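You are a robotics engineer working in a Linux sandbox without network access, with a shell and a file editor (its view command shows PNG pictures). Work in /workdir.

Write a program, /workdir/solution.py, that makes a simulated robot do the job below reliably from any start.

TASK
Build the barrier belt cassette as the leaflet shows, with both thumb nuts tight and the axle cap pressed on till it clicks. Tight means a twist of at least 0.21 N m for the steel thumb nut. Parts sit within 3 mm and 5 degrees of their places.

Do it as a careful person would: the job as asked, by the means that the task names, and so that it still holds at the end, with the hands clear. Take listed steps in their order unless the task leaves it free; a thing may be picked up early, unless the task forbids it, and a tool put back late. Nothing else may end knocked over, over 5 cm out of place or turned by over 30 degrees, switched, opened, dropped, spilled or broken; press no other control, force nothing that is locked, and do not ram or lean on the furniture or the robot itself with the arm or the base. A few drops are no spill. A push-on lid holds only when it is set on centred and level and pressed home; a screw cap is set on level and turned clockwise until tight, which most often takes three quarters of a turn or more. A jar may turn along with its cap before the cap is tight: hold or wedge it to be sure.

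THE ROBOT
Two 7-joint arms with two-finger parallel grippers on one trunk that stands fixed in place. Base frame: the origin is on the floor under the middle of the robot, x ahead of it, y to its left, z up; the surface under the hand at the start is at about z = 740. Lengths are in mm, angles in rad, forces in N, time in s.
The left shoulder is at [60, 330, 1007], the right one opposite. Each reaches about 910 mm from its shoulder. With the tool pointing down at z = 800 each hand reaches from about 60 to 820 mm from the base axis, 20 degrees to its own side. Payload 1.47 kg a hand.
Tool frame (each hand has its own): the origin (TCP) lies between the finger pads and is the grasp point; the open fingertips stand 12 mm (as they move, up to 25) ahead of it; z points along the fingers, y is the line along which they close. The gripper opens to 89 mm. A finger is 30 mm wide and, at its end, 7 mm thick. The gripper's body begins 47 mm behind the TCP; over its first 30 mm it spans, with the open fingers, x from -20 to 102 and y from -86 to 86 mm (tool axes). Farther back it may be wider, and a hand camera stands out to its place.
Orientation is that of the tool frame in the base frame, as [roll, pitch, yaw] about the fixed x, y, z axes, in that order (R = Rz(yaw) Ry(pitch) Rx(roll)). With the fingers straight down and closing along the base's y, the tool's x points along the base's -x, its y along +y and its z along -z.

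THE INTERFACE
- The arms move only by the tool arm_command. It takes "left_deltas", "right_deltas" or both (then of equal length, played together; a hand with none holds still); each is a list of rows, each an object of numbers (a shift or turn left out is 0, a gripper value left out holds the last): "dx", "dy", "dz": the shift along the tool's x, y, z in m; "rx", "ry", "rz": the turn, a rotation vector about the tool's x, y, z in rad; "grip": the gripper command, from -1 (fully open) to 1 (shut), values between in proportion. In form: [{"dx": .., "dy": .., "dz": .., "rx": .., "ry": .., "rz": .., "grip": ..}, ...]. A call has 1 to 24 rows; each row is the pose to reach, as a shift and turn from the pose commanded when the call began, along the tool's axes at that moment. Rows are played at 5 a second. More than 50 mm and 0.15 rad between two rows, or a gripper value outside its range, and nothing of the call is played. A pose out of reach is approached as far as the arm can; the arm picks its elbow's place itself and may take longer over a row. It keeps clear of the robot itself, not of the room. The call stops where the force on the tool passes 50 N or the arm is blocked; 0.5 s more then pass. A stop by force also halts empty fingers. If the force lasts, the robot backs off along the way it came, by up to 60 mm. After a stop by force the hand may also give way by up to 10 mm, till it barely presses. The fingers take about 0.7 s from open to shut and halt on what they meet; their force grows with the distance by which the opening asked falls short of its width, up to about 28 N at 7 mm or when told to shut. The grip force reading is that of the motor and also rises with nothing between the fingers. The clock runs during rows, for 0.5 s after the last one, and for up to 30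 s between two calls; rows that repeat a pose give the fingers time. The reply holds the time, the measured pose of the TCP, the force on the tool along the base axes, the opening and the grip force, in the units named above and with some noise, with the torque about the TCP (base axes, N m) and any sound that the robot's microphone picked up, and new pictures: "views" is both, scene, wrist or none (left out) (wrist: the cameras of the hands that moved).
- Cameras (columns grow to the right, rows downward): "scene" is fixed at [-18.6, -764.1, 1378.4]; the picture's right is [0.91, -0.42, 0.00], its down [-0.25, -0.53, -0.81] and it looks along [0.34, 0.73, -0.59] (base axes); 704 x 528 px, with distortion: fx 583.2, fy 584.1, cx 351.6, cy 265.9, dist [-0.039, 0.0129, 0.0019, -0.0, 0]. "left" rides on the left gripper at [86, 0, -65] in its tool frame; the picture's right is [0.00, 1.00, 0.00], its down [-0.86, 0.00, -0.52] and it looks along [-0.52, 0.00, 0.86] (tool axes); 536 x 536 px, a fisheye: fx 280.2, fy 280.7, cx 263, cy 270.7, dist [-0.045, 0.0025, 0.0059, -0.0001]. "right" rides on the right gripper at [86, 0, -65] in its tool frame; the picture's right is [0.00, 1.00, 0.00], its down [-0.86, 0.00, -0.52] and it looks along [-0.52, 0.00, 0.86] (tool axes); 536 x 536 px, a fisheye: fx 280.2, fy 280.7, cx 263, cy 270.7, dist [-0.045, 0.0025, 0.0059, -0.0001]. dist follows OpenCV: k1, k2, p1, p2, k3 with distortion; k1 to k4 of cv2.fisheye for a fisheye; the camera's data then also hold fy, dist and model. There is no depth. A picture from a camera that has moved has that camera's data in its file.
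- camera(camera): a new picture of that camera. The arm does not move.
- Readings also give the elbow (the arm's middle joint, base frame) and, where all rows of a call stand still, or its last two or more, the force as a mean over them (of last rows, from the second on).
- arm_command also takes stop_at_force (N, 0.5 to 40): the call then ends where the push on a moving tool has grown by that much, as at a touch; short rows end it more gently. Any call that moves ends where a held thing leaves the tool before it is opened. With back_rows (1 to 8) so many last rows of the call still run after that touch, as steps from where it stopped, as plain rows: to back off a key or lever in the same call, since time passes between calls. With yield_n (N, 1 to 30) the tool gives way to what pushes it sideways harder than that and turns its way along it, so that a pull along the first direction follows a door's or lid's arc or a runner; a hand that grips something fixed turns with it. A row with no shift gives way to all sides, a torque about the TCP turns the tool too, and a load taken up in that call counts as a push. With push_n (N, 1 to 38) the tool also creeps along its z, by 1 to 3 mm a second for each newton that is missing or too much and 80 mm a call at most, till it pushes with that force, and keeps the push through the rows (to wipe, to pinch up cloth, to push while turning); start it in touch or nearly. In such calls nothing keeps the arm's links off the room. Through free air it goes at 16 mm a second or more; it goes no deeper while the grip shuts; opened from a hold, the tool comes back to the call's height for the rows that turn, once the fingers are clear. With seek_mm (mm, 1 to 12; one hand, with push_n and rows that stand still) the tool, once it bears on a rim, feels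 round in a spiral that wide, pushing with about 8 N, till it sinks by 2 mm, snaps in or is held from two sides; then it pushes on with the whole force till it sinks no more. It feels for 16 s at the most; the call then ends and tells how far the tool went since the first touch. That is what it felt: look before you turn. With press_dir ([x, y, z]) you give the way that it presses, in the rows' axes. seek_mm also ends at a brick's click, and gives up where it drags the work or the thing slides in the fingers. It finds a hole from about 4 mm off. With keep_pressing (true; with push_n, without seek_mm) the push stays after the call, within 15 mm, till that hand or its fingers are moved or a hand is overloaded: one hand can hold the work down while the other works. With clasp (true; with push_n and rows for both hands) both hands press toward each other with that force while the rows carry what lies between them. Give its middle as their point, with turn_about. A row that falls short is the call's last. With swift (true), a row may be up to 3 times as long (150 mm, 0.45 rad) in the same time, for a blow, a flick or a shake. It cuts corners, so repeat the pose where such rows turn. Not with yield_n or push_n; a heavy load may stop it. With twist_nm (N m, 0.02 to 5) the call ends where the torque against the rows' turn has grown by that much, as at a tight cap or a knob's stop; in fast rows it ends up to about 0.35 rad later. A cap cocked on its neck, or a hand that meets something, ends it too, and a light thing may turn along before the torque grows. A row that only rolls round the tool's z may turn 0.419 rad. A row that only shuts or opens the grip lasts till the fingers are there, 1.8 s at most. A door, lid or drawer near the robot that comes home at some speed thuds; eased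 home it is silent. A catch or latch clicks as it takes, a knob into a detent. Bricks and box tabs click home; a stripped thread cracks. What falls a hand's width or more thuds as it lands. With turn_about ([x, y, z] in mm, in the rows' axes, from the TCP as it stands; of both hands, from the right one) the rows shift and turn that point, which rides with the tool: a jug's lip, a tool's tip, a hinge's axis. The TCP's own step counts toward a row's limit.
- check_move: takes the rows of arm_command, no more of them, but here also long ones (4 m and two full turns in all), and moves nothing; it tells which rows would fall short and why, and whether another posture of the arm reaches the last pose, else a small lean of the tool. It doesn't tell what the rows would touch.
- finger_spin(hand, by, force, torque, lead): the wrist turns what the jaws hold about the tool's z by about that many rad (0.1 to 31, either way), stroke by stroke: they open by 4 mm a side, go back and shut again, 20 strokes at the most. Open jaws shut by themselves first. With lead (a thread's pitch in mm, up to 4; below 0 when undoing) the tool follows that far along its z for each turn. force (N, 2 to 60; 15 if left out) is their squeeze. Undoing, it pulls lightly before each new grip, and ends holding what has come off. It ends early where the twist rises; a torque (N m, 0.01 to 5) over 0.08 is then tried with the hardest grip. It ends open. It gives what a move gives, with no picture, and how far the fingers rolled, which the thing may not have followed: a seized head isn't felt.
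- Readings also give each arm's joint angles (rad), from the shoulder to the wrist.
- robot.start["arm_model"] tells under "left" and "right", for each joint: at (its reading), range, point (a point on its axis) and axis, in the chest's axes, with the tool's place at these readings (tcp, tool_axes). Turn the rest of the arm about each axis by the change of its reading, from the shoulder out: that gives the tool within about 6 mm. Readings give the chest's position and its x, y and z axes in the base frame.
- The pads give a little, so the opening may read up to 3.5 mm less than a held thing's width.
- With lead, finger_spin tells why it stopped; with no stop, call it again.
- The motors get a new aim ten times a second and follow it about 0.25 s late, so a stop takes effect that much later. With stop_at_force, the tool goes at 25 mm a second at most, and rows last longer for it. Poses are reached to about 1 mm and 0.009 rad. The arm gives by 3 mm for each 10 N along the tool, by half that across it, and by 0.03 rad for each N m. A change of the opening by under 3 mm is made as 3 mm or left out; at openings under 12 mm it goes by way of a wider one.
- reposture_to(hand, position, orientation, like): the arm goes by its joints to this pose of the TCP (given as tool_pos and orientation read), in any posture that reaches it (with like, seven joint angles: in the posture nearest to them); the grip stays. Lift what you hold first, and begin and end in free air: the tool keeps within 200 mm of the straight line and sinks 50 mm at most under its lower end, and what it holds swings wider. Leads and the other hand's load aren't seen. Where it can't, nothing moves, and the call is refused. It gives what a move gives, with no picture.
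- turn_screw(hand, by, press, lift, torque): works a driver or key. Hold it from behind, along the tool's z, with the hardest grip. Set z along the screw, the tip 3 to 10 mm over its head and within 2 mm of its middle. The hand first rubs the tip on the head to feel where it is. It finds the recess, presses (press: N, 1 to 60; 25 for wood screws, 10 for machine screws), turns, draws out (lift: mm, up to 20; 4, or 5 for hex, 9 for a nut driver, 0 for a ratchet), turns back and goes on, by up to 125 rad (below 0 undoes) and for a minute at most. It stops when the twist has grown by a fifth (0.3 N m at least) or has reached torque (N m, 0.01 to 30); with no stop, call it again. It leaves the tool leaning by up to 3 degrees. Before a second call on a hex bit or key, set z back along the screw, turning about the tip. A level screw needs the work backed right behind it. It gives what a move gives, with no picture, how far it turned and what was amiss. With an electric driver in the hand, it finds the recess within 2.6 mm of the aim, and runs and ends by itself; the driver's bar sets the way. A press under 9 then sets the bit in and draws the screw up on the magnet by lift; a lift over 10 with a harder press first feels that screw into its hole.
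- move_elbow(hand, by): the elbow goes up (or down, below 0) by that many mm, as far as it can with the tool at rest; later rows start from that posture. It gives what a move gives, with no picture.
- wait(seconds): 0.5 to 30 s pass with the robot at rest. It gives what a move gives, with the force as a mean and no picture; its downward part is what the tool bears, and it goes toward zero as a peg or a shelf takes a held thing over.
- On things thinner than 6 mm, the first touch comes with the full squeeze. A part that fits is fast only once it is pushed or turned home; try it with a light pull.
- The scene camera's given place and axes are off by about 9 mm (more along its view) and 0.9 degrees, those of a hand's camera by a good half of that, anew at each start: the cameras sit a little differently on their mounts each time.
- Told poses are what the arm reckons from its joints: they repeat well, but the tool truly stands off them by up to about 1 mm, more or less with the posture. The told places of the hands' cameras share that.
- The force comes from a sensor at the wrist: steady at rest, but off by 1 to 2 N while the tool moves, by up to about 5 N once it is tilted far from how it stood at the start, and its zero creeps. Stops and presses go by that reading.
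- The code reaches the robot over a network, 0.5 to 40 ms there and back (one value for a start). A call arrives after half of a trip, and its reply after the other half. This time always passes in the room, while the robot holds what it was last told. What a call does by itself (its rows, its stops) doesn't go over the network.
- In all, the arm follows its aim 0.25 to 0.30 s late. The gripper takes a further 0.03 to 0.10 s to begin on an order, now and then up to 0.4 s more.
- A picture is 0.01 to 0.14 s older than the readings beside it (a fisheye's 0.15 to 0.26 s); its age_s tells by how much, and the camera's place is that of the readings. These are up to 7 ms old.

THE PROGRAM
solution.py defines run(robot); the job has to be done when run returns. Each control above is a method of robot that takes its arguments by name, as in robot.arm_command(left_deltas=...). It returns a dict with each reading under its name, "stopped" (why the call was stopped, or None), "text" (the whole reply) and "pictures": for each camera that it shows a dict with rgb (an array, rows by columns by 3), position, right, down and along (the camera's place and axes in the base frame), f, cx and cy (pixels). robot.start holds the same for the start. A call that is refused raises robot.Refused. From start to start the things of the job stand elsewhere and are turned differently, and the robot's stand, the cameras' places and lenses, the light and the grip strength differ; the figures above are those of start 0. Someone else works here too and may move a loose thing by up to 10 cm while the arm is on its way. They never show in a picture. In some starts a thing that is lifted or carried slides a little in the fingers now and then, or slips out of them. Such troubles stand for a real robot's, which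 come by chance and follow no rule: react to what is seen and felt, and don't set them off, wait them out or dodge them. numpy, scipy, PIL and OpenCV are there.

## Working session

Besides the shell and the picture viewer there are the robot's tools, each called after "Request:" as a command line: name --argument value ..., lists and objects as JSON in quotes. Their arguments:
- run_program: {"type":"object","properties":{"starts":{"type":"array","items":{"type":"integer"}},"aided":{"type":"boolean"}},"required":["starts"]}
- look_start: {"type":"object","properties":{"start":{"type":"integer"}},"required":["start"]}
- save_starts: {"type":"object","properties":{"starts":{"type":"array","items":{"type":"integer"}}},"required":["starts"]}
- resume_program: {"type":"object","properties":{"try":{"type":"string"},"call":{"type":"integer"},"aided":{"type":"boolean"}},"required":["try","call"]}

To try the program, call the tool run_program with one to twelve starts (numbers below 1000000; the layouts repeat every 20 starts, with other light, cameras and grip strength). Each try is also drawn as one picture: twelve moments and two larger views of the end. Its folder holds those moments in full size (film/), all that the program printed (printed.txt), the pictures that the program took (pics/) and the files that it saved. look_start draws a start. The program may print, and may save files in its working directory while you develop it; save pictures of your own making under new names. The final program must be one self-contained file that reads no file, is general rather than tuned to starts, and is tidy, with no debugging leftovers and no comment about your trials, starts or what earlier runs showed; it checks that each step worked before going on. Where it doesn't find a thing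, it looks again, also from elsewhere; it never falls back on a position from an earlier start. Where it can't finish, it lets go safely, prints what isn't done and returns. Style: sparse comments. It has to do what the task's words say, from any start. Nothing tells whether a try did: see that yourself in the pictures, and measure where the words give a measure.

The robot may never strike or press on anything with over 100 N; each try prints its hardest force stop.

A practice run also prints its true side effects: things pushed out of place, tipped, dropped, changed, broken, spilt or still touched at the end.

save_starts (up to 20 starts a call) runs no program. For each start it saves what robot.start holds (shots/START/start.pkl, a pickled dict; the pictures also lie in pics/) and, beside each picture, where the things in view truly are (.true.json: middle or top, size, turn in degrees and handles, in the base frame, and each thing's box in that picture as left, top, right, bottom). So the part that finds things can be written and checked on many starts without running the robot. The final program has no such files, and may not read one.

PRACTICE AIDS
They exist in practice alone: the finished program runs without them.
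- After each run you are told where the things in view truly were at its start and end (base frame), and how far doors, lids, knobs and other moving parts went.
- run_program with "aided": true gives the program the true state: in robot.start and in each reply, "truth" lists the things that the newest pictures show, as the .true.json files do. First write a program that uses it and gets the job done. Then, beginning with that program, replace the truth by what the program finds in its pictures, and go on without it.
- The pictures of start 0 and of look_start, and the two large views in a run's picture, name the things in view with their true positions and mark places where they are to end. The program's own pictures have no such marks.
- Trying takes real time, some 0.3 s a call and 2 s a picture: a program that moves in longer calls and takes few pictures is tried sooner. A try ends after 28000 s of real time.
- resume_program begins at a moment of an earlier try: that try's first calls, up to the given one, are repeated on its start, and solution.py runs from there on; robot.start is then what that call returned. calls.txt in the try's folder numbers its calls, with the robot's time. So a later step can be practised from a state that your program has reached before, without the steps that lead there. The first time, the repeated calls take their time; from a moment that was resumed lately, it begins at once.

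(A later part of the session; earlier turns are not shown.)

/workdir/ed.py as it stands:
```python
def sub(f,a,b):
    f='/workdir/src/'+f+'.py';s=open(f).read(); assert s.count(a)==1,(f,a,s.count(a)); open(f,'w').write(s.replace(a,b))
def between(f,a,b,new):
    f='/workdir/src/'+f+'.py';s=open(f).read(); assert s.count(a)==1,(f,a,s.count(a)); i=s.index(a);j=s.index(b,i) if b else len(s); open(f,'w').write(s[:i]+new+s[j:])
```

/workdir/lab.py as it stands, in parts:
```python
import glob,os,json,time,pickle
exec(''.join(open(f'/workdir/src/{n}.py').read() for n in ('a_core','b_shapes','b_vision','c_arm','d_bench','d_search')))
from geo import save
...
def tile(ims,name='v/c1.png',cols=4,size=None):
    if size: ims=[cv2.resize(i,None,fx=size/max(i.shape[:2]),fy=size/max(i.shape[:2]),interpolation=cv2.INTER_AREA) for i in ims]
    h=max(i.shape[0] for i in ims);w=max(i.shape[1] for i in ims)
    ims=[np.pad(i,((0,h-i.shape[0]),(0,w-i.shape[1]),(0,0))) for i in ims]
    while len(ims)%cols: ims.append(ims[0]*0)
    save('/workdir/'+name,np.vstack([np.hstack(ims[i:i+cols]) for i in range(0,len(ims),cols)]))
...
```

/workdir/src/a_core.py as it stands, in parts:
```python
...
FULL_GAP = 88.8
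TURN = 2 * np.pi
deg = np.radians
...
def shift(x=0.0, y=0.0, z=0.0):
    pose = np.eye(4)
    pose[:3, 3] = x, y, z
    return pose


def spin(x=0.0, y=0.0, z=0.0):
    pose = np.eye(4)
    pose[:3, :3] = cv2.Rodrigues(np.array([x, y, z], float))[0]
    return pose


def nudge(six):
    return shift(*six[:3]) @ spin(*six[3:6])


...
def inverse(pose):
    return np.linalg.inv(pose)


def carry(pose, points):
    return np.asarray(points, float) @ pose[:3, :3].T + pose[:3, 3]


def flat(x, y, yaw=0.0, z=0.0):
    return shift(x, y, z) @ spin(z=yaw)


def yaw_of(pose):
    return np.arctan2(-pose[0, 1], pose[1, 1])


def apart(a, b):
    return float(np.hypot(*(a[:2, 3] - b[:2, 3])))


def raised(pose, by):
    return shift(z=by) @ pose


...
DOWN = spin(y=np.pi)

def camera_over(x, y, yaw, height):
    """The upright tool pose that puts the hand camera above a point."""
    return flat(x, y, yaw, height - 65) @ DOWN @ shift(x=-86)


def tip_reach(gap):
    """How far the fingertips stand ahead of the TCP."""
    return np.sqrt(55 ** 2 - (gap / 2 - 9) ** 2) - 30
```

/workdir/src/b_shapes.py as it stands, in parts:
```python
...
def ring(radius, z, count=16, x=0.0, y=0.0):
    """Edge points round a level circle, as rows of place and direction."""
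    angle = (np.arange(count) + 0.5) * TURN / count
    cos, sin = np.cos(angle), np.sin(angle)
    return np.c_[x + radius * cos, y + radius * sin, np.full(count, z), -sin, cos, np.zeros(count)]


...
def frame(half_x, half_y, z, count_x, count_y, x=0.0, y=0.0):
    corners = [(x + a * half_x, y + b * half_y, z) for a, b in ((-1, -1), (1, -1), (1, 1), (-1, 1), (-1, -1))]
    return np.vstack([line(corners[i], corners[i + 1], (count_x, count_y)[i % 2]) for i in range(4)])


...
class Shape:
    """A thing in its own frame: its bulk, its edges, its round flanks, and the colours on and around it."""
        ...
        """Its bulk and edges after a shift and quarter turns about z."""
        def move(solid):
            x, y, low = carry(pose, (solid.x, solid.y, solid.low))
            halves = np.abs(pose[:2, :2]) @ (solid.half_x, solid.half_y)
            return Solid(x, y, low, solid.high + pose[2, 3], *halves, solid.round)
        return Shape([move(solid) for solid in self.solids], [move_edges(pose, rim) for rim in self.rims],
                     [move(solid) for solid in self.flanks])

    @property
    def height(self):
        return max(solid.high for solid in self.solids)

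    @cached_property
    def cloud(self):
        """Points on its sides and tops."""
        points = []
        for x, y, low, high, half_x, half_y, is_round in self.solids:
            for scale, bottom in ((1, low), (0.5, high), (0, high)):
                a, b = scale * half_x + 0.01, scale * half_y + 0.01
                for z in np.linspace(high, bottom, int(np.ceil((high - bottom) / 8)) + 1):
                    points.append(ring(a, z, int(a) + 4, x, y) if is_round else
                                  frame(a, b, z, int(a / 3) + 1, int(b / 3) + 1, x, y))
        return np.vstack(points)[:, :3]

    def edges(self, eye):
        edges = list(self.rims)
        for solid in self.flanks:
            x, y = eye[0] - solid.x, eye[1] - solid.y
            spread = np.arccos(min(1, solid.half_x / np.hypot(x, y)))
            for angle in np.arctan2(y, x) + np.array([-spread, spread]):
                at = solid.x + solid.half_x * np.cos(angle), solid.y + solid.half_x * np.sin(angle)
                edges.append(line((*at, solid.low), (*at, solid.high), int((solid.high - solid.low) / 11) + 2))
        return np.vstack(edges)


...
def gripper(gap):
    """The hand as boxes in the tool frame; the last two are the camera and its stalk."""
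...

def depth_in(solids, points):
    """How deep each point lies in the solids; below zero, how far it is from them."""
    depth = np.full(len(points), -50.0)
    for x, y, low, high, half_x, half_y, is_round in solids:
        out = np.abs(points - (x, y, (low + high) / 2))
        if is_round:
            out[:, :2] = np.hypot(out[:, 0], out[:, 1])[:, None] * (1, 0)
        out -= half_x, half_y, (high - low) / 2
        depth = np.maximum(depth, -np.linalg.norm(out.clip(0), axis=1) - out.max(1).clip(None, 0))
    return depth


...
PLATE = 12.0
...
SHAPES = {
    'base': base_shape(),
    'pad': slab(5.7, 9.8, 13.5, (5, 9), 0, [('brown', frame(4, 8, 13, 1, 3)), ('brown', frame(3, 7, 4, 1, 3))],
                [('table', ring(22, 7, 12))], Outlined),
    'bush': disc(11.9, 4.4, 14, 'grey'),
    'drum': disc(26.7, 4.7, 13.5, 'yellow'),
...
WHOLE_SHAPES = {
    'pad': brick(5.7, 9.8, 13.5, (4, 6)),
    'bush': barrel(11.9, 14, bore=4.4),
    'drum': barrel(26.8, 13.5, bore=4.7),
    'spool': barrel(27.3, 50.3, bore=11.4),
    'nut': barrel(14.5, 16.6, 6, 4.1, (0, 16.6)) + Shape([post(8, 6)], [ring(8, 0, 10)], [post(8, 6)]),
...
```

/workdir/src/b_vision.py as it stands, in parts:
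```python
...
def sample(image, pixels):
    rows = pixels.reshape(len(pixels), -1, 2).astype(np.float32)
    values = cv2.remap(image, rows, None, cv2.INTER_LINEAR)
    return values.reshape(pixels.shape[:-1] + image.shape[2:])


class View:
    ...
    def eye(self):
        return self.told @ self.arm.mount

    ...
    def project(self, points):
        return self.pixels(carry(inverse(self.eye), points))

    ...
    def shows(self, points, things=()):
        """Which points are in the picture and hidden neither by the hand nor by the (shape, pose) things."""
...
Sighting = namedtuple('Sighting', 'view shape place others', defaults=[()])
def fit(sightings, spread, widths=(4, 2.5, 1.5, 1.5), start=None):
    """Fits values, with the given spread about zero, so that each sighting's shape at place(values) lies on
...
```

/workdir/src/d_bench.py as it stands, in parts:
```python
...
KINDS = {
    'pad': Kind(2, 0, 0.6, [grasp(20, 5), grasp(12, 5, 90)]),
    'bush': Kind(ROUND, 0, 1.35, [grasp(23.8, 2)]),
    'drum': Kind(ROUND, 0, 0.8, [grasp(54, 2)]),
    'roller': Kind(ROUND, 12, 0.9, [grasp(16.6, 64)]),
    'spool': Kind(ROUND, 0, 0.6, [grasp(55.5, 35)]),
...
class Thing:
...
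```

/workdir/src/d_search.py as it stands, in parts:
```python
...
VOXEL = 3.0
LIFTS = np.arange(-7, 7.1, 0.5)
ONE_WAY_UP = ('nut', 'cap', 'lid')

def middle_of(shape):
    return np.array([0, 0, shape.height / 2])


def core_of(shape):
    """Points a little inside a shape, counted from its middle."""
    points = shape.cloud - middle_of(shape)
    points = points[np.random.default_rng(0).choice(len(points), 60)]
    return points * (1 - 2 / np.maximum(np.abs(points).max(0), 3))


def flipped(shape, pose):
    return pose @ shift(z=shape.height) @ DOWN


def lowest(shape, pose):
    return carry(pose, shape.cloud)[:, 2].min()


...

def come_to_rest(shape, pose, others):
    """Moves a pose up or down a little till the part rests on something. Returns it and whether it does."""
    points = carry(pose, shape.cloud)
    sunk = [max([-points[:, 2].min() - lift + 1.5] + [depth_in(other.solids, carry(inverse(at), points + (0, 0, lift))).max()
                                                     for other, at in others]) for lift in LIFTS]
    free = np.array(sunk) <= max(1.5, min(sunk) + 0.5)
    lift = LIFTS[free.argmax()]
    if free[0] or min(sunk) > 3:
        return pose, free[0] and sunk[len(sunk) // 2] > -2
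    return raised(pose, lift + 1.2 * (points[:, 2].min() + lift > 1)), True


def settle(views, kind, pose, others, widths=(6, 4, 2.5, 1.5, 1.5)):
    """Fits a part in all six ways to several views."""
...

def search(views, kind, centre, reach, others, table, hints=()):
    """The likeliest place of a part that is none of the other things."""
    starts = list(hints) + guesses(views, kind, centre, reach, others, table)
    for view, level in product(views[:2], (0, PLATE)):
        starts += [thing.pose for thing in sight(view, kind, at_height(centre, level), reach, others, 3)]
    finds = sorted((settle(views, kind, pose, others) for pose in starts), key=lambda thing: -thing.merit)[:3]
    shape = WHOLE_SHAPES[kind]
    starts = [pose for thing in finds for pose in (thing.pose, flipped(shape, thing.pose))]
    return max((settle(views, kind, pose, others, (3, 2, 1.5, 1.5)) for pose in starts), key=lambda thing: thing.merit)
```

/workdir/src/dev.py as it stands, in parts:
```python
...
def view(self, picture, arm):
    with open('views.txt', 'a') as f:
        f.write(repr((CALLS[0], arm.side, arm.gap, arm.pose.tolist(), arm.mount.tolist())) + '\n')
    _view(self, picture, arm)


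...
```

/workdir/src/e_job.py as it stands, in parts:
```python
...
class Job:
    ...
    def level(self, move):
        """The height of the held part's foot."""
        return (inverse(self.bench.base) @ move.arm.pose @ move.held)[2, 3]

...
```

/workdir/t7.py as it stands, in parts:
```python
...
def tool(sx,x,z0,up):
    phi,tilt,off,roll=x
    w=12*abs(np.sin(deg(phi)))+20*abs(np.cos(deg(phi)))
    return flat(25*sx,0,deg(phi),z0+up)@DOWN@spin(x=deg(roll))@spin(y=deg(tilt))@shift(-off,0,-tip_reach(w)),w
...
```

```bash
cd /workdir && cat > p.py <<'E'
from ed import *
between('b_shapes','''    @cached_property
    def cloud''','''    def edges(self, eye):
        edges = list''','''    def skin(self, pitch):
        """Points on its sides and tops."""
        points = []
        for x, y, low, high, half_x, half_y, is_round in self.solids:
            for scale, bottom in ((1, low), (0.5, high), (0, high)):
                a, b = scale * half_x + 0.01, scale * half_y + 0.01
                for z in np.linspace(high, bottom, int(np.ceil((high - bottom) / pitch)) + 1):
                    points.append(ring(a, z, 4 * int(2 * a / pitch) + 4, x, y) if is_round else
                                  frame(a, b, z, int(2.5 * a / pitch) + 1, int(2.5 * b / pitch) + 1, x, y))
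        return np.vstack(points)[:, :3]

    @cached_property
    def cloud(self):
        return self.skin(8)

''')
sub('b_shapes','''def depth_in(solids''','''def hand_corners(gap):
    return np.array([corner for x, y, low, high, half_x, half_y, _ in gripper(gap)
                     for corner in product((x - half_x, x + half_x), (y - half_y, y + half_y), (low, high))])


def depth_in(solids''')
sub('a_core','''def camera_over(''','''def upright(tool, z):
    return flat(*tool[:2, 3], yaw_of(tool), z) @ DOWN


def righting(up):
    """The least turn that makes a direction point up."""
    axis = np.cross(up, (0, 0, 1))
    return spin(*axis * np.arccos(np.clip(up[2], -1, 1)) / np.linalg.norm(axis)) if axis.any() else DOWN if up[2] < 0 else np.eye(4)


def camera_over(''')
between('d_search','''def come_to_rest(''','''def search(''','''def settle(views, kind, pose, others, widths=(6, 4, 2.5, 1.5, 1.5), square=False):
    """Fits a part in all six ways to several views; or square, as it would rest on a level top."""
    shape, colour = WHOLE_SHAPES[kind], SHAPES[kind].spots[0][0]
    middle, core = shift(*carry(pose, middle_of(shape))), core_of(shape) + middle_of(shape)
    others = [(other, at) for other, at in others if apart(at, pose) < 200]
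    hiding = [(other, at) for other, at in others if other.rims]
    views = [view for view in views if view.shows(carry(pose, core), hiding).mean() > 0.5]
    if len(views) < 2:
        return Thing(kind, pose)
    if square:
        pose = levelled(shape, pose)
        axis = np.abs(pose[2, :3]).argmax()
        pose = middle @ righting(pose[:3, axis] * np.sign(pose[2, axis])) @ inverse(middle) @ pose

    def place(values):
        return middle @ nudge(values) @ inverse(middle) @ pose

    lean = 1e-4 if square else 0.15
    values, support = fit([Sighting(view, shape, place, hiding) for view in views], (4, 4, 4, lean, lean, 0.15), widths)
    pose, low = place(values), lowest(shape, place(values))
    match = np.mean([sample(view.colours[colour], view.project(carry(pose, core))).mean() for view in views])
    pose = raised(pose, (0 if low < 6 else PLATE if low < 16 else low) - low)
    skin = carry(pose, shape.cloud)
    rests = -8 < low and (low < 6 or any(depth_in(other.solids, carry(inverse(at), skin)).max() > -4 for other, at in others))
    free = np.all([depth_in(other.solids, carry(inverse(at), carry(pose, core))) < 1.5 for other, at in hiding], 0).mean()
    merit = support.sum() / (len(views) + 0.5) * min(1, 0.3 + match) * free ** 2
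    thing = Thing(kind, pose, merit * (1 if rests else 0.5) + 0.05 * square)
    thing.info = support.mean(), match, rests, free, len(views), square, low  #DEV
    return thing


''')
sub('d_search','''LIFTS = np.arange(-7, 7.1, 0.5)
''','')
sub('d_search','''def lowest(''','''def levelled(shape, pose):
    """The pose of a round part, turned on its own axis till its y is level."""
    return pose @ spin(z=np.arctan2(pose[2, 1], pose[2, 0])) if shape.flanks else pose


def lowest(''')
between('d_search','''    shape = WHOLE_SHAPES[kind]
    starts = [pose for thing''',None,'''    shape = WHOLE_SHAPES[kind]
    finds = [settle(views, kind, pose, others, (3, 2, 1.5, 1.5), square)
             for thing in finds for pose in (thing.pose, flipped(shape, thing.pose)) for square in (False, True)]
    best = max(finds, key=lambda thing: thing.merit)
    if best.pose[2, 2] < 0 and kind not in ONE_WAY_UP:
        best.pose = flipped(shape, best.pose)
    return best


# Taking a stray part up and standing it right

Regrip = namedtuple('Regrip', 'rating tool width rest')
PLAY = 8.0


def contacts(points, tips):
    """For each place of the fingertip: how long the patch of points is that its pad covers, and its middle."""
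    points = points[::len(points) // 120 + 1]
    offsets = points[None] - tips[:, None]
    covered = (np.abs(offsets[..., 0]) < 13.5) & (np.abs(offsets[..., 2] + 13) < 12.8)
    weight = covered / np.maximum(covered.sum(1, keepdims=True), 1)
    middle = weight @ points
    return np.sqrt(12 * (weight @ points ** 2 - middle ** 2).sum(1).clip(0)), middle[:, ::2]


def pinches(thing):
    """Tool poses with level fingers that grip a part, as (rating, tools, width) for each way of turning the hand."""
    shape = WHOLE_SHAPES[thing.kind]
    pose = levelled(shape, thing.pose)
    skin = carry(pose, Shape(shape.solids[:1], []).skin(1.5))
    x, y, _ = pose[:3, np.abs(pose[2, :3]).argmin()]
    for yaw, tilt in product(np.arctan2(y, x) + np.arange(24) * TURN / 24, deg(np.arange(-45, 61, 15))):
        axes = flat(0, 0, yaw) @ DOWN @ spin(y=tilt)
        points = skin @ axes[:3, :3]
        low, high = points.min(0), points.max(0)
        width = high[1] - low[1]
        if width > FULL_GAP - PLAY:
            continue
        tips = np.array(list(product(np.linspace(low[0] - 12, high[0] + 12, 21), [(low[1] + high[1]) / 2],
                                     np.linspace(low[2] + 2, high[2] + 10, 25))))
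        (left, here), (right, there) = (contacts(points[np.abs(points[:, 1] - side[1]) < 0.8], tips) for side in (low, high))
        patch, skew = np.minimum(left, right), np.linalg.norm(here - there, axis=1) / width
        tools = np.tile(axes, (len(tips), 1, 1))
        tools[:, :3, 3] = (tips - (0, 0, tip_reach(width))) @ axes[:3, :3].T
        over_table = tools[:, 2, 3] + min((hand_corners(gap) @ axes[2, :3]).min() for gap in (width, width + PLAY))
        lever = np.linalg.norm(here - points.mean(0)[::2], axis=1)
        good = (patch > 4) & (skew < 0.33) & (over_table > 0.2)
        rating = 2 * np.minimum(patch, 14) + 2 * np.minimum(over_table, 2) - 40 * skew - 0.1 * lever - 9 * abs(tilt)
        if good.any():
            yield rating[good], tools[good], width


def regrips(thing):
    """Ways to take a part and set it down, the best first: upright if a quarter turn does it, else a step nearer."""
    shape, found = WHOLE_SHAPES[thing.kind], []
    points, axis = thing.cloud, thing.pose[:3, 2]
    for rating, tools, width in pinches(thing):
        axes = tools[0, :3, :3]
        ups = [(axis, 60, shape.height < 20), (np.array([0, 0, 1.0]), 0, True)]
        if thing.kind not in ONE_WAY_UP:
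            ups.append((-axis, 60, shape.height < 20))
        elif axis[2] < -0.5:
            ups += [(side * np.cross(axis, axes[:, 1]), 40, True) for side in (-1, 1)]
        for up, gain, may_fall in ups:
            up = up / np.linalg.norm(up)
            x, y, z = up @ axes
            tilt = np.arctan2(x, -z)
            if abs(y) > 0.35 or not deg(-48) < tilt < deg(77):
                continue
            fall = np.maximum(0, (points @ up).min() + 1 - tools[:, :3, 3] @ up - (hand_corners(width) @ (x, y, z)).min())
            total = rating + gain - 7 * tilt ** 2 - 30 * abs(y) - 2 * fall - 1000 * (fall > 8 * may_fall)
            rest = righting(up) @ shift(*-carry(thing.pose, middle_of(shape))) @ thing.pose
            rest = raised(rest, -lowest(shape, rest))
            ranks = np.argsort(-total)[:np.sum(total > -500)]
            found += [Regrip(total[index], tools[index], width, rest)
                      for index in ranks[np.unique(np.geomspace(1, len(ranks), 10).astype(int)) - 1]] if len(ranks) else []
    return sorted(found, key=lambda regrip: -regrip.rating)
''')
sub('d_bench','''    @property
    def cloud(self):
        return carry(self.pose, self.shape.cloud)''','''    @property
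    def cloud(self):
        return carry(self.pose, WHOLE_SHAPES[self.kind].cloud)

    @property
    def ready(self):
        """Whether it stands as the parts do at the start."""
        levels = (0, PLATE) if self.kind in ('roller', 'pillar') else (KINDS[self.kind].foot,)
        return self.pose[2, 2] > 0.999 and any(abs(self.pose[2, 3] - level) < 1 for level in levels)''')
E
python3 p.py; cat > t31.py <<'E'
from lab import *
def lay(kind,rot,x=400,y=0,z=0):
    sh=WHOLE_SHAPES[kind];p=shift(x,y)@rot@shift(*-middle_of(sh));return Thing(kind,raised(p,z-lowest(sh,p)))
for kind in WHOLE_SHAPES:
    for name,rot in (('up',np.eye(4)),('sideX',spin(z=.3)@spin(x=np.pi/2)),('sideY',spin(y=np.pi/2)),('down',DOWN),('lean',spin(y=.25)@spin(x=np.pi/2))):
        if name=='sideY' and kind not in('pad','panel') or name=='down' and kind not in ONE_WAY_UP or name=='lean' and kind not in ('panel','pad'): continue
        th=lay(kind,rot);t0=time.time();R=regrips(th)
        if not R: print(kind,name,'none');continue
        r=R[0];pl=r.rest@inverse(th.pose)@r.tool;tl=lambda t:np.degrees(np.arctan2(t[2,0],-t[2,2])).round()
        print(kind,name,len(R),'%.1f'%r.rating,'w %.1f'%r.width,'pick',tl(r.tool),'place',tl(pl),'restz %.2f'%r.rest[2,2],'hand low %.1f %.1f'%tuple(carry(t,hand_corners(r.width))[:,2].min() for t in (r.tool,pl)),'tip in part',carry(inverse(th.pose)@r.tool,(0,0,tip_reach(r.width))).round(),'%.1fs'%(time.time()-t0))
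E
python3 t31.py
```

```text
pad up 2208 91.9 w 19.6 pick -0.0 place -0.0 restz 1.00 hand low 2.5 2.5 tip in part [-4.  0.  3.] 0.3s
pad sideX 1286 77.2 w 11.4 pick 60.0 place -30.0 restz -1.00 hand low 2.9 0.2 tip in part [-0.  6.  6.] 0.3s
pad sideY 1022 63.7 w 19.6 pick 60.0 place -30.0 restz 1.00 hand low 2.1 -0.8 tip in part [-9. -0.  7.] 0.2s
pad lean 144 31.4 w 13.5 pick -0.0 place -0.0 restz 0.00 hand low 2.8 2.8 tip in part [19. -3.  7.] 0.1s
bush up 3424 91.8 w 23.8 pick -0.0 place -0.0 restz 1.00 hand low 3.7 3.7 tip in part [7. 0. 4.] 0.4s
bush sideX 1188 73.4 w 23.8 pick -30.0 place 60.0 restz 1.00 hand low 1.6 1.0 tip in part [ 0. -2. 14.] 0.2s
drum up 3264 91.9 w 53.6 pick -0.0 place -0.0 restz 1.00 hand low 2.5 2.5 tip in part [-7. -2.  3.] 0.4s
drum sideX 978 79.8 w 53.6 pick 60.0 place -30.0 restz 1.00 hand low 6.9 2.9 tip in part [ 0. -7. 10.] 0.2s
spool up 3456 92.0 w 54.6 pick -0.0 place -0.0 restz 1.00 hand low 11.9 11.9 tip in part [ 0. -0. 12.] 0.6s
spool sideX 1158 78.7 w 54.6 pick 60.0 place -30.0 restz -1.00 hand low 19.5 7.6 tip in part [ 0.  5. 35.] 0.3s
nut up 3456 92.0 w 29.0 pick -0.0 place -0.0 restz 1.00 hand low 3.0 3.0 tip in part [-2.  2.  3.] 0.4s
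nut sideX 953 79.4 w 29.0 pick -30.0 place 60.0 restz 1.00 hand low 1.9 1.0 tip in part [ 0. -5. 14.] 0.2s
nut down 2472 50.1 w 29.0 pick 60.0 place -30.0 restz 0.00 hand low 2.0 -0.0 tip in part [6. 3. 2.] 0.4s
cap up 3456 91.8 w 21.6 pick -0.0 place -0.0 restz 1.00 hand low 3.7 3.7 tip in part [5. 5. 4.] 0.5s
cap sideX 1100 73.2 w 21.6 pick -30.0 place 60.0 restz 1.00 hand low 0.3 1.6 tip in part [ 0. -3. 15.] 0.2s
cap down 2688 55.4 w 21.6 pick 60.0 place -30.0 restz 0.00 hand low 1.6 0.3 tip in part [3. 0. 1.] 0.5s
roller up 3456 91.9 w 16.6 pick -0.0 place -0.0 restz 1.00 hand low 30.0 30.0 tip in part [-3. 10. 30.] 0.5s
roller sideX 226 76.7 w 16.6 pick 45.0 place -45.0 restz -1.00 hand low 1.5 27.0 tip in part [ 0.  4. 47.] 0.2s
pillar up 3456 91.8 w 15.4 pick -0.0 place -0.0 restz 1.00 hand low 32.3 32.3 tip in part [ 0. 12. 32.] 0.6s
pillar sideX 218 75.7 w 15.4 pick -30.0 place 60.0 restz -1.00 hand low 2.2 28.7 tip in part [ 0.  3. 52.] 0.1s
panel up 1152 91.8 w 73.4 pick -0.0 place -0.0 restz 1.00 hand low 31.7 31.7 tip in part [  0. -14.  32.] 0.6s
panel sideX 55 60.5 w 73.4 pick -15.0 place 75.0 restz 1.00 hand low 0.7 32.1 tip in part [-0.  3. 59.] 0.1s
panel sideY 231 78.6 w 3.8 pick -45.0 place 45.0 restz 1.00 hand low 9.3 32.5 tip in part [13.  0. 43.] 0.4s
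panel lean 16 19.9 w 71.7 pick -0.0 place -0.0 restz 0.00 hand low 1.1 1.1 tip in part [ 2. -8. 46.] 0.2s
lid up 3456 91.8 w 31.4 pick -0.0 place -0.0 restz 1.00 hand low 2.8 2.8 tip in part [8. 2. 3.] 0.4s
lid sideX 1197 79.3 w 31.4 pick 60.0 place -30.0 restz 1.00 hand low 34.3 4.9 tip in part [  0. -13.  12.] 0.2s
lid down 2808 60.3 w 31.4 pick 60.0 place -30.0 restz 0.00 hand low 2.4 65.3 tip in part [ 6. -6.  5.] 0.4s
```

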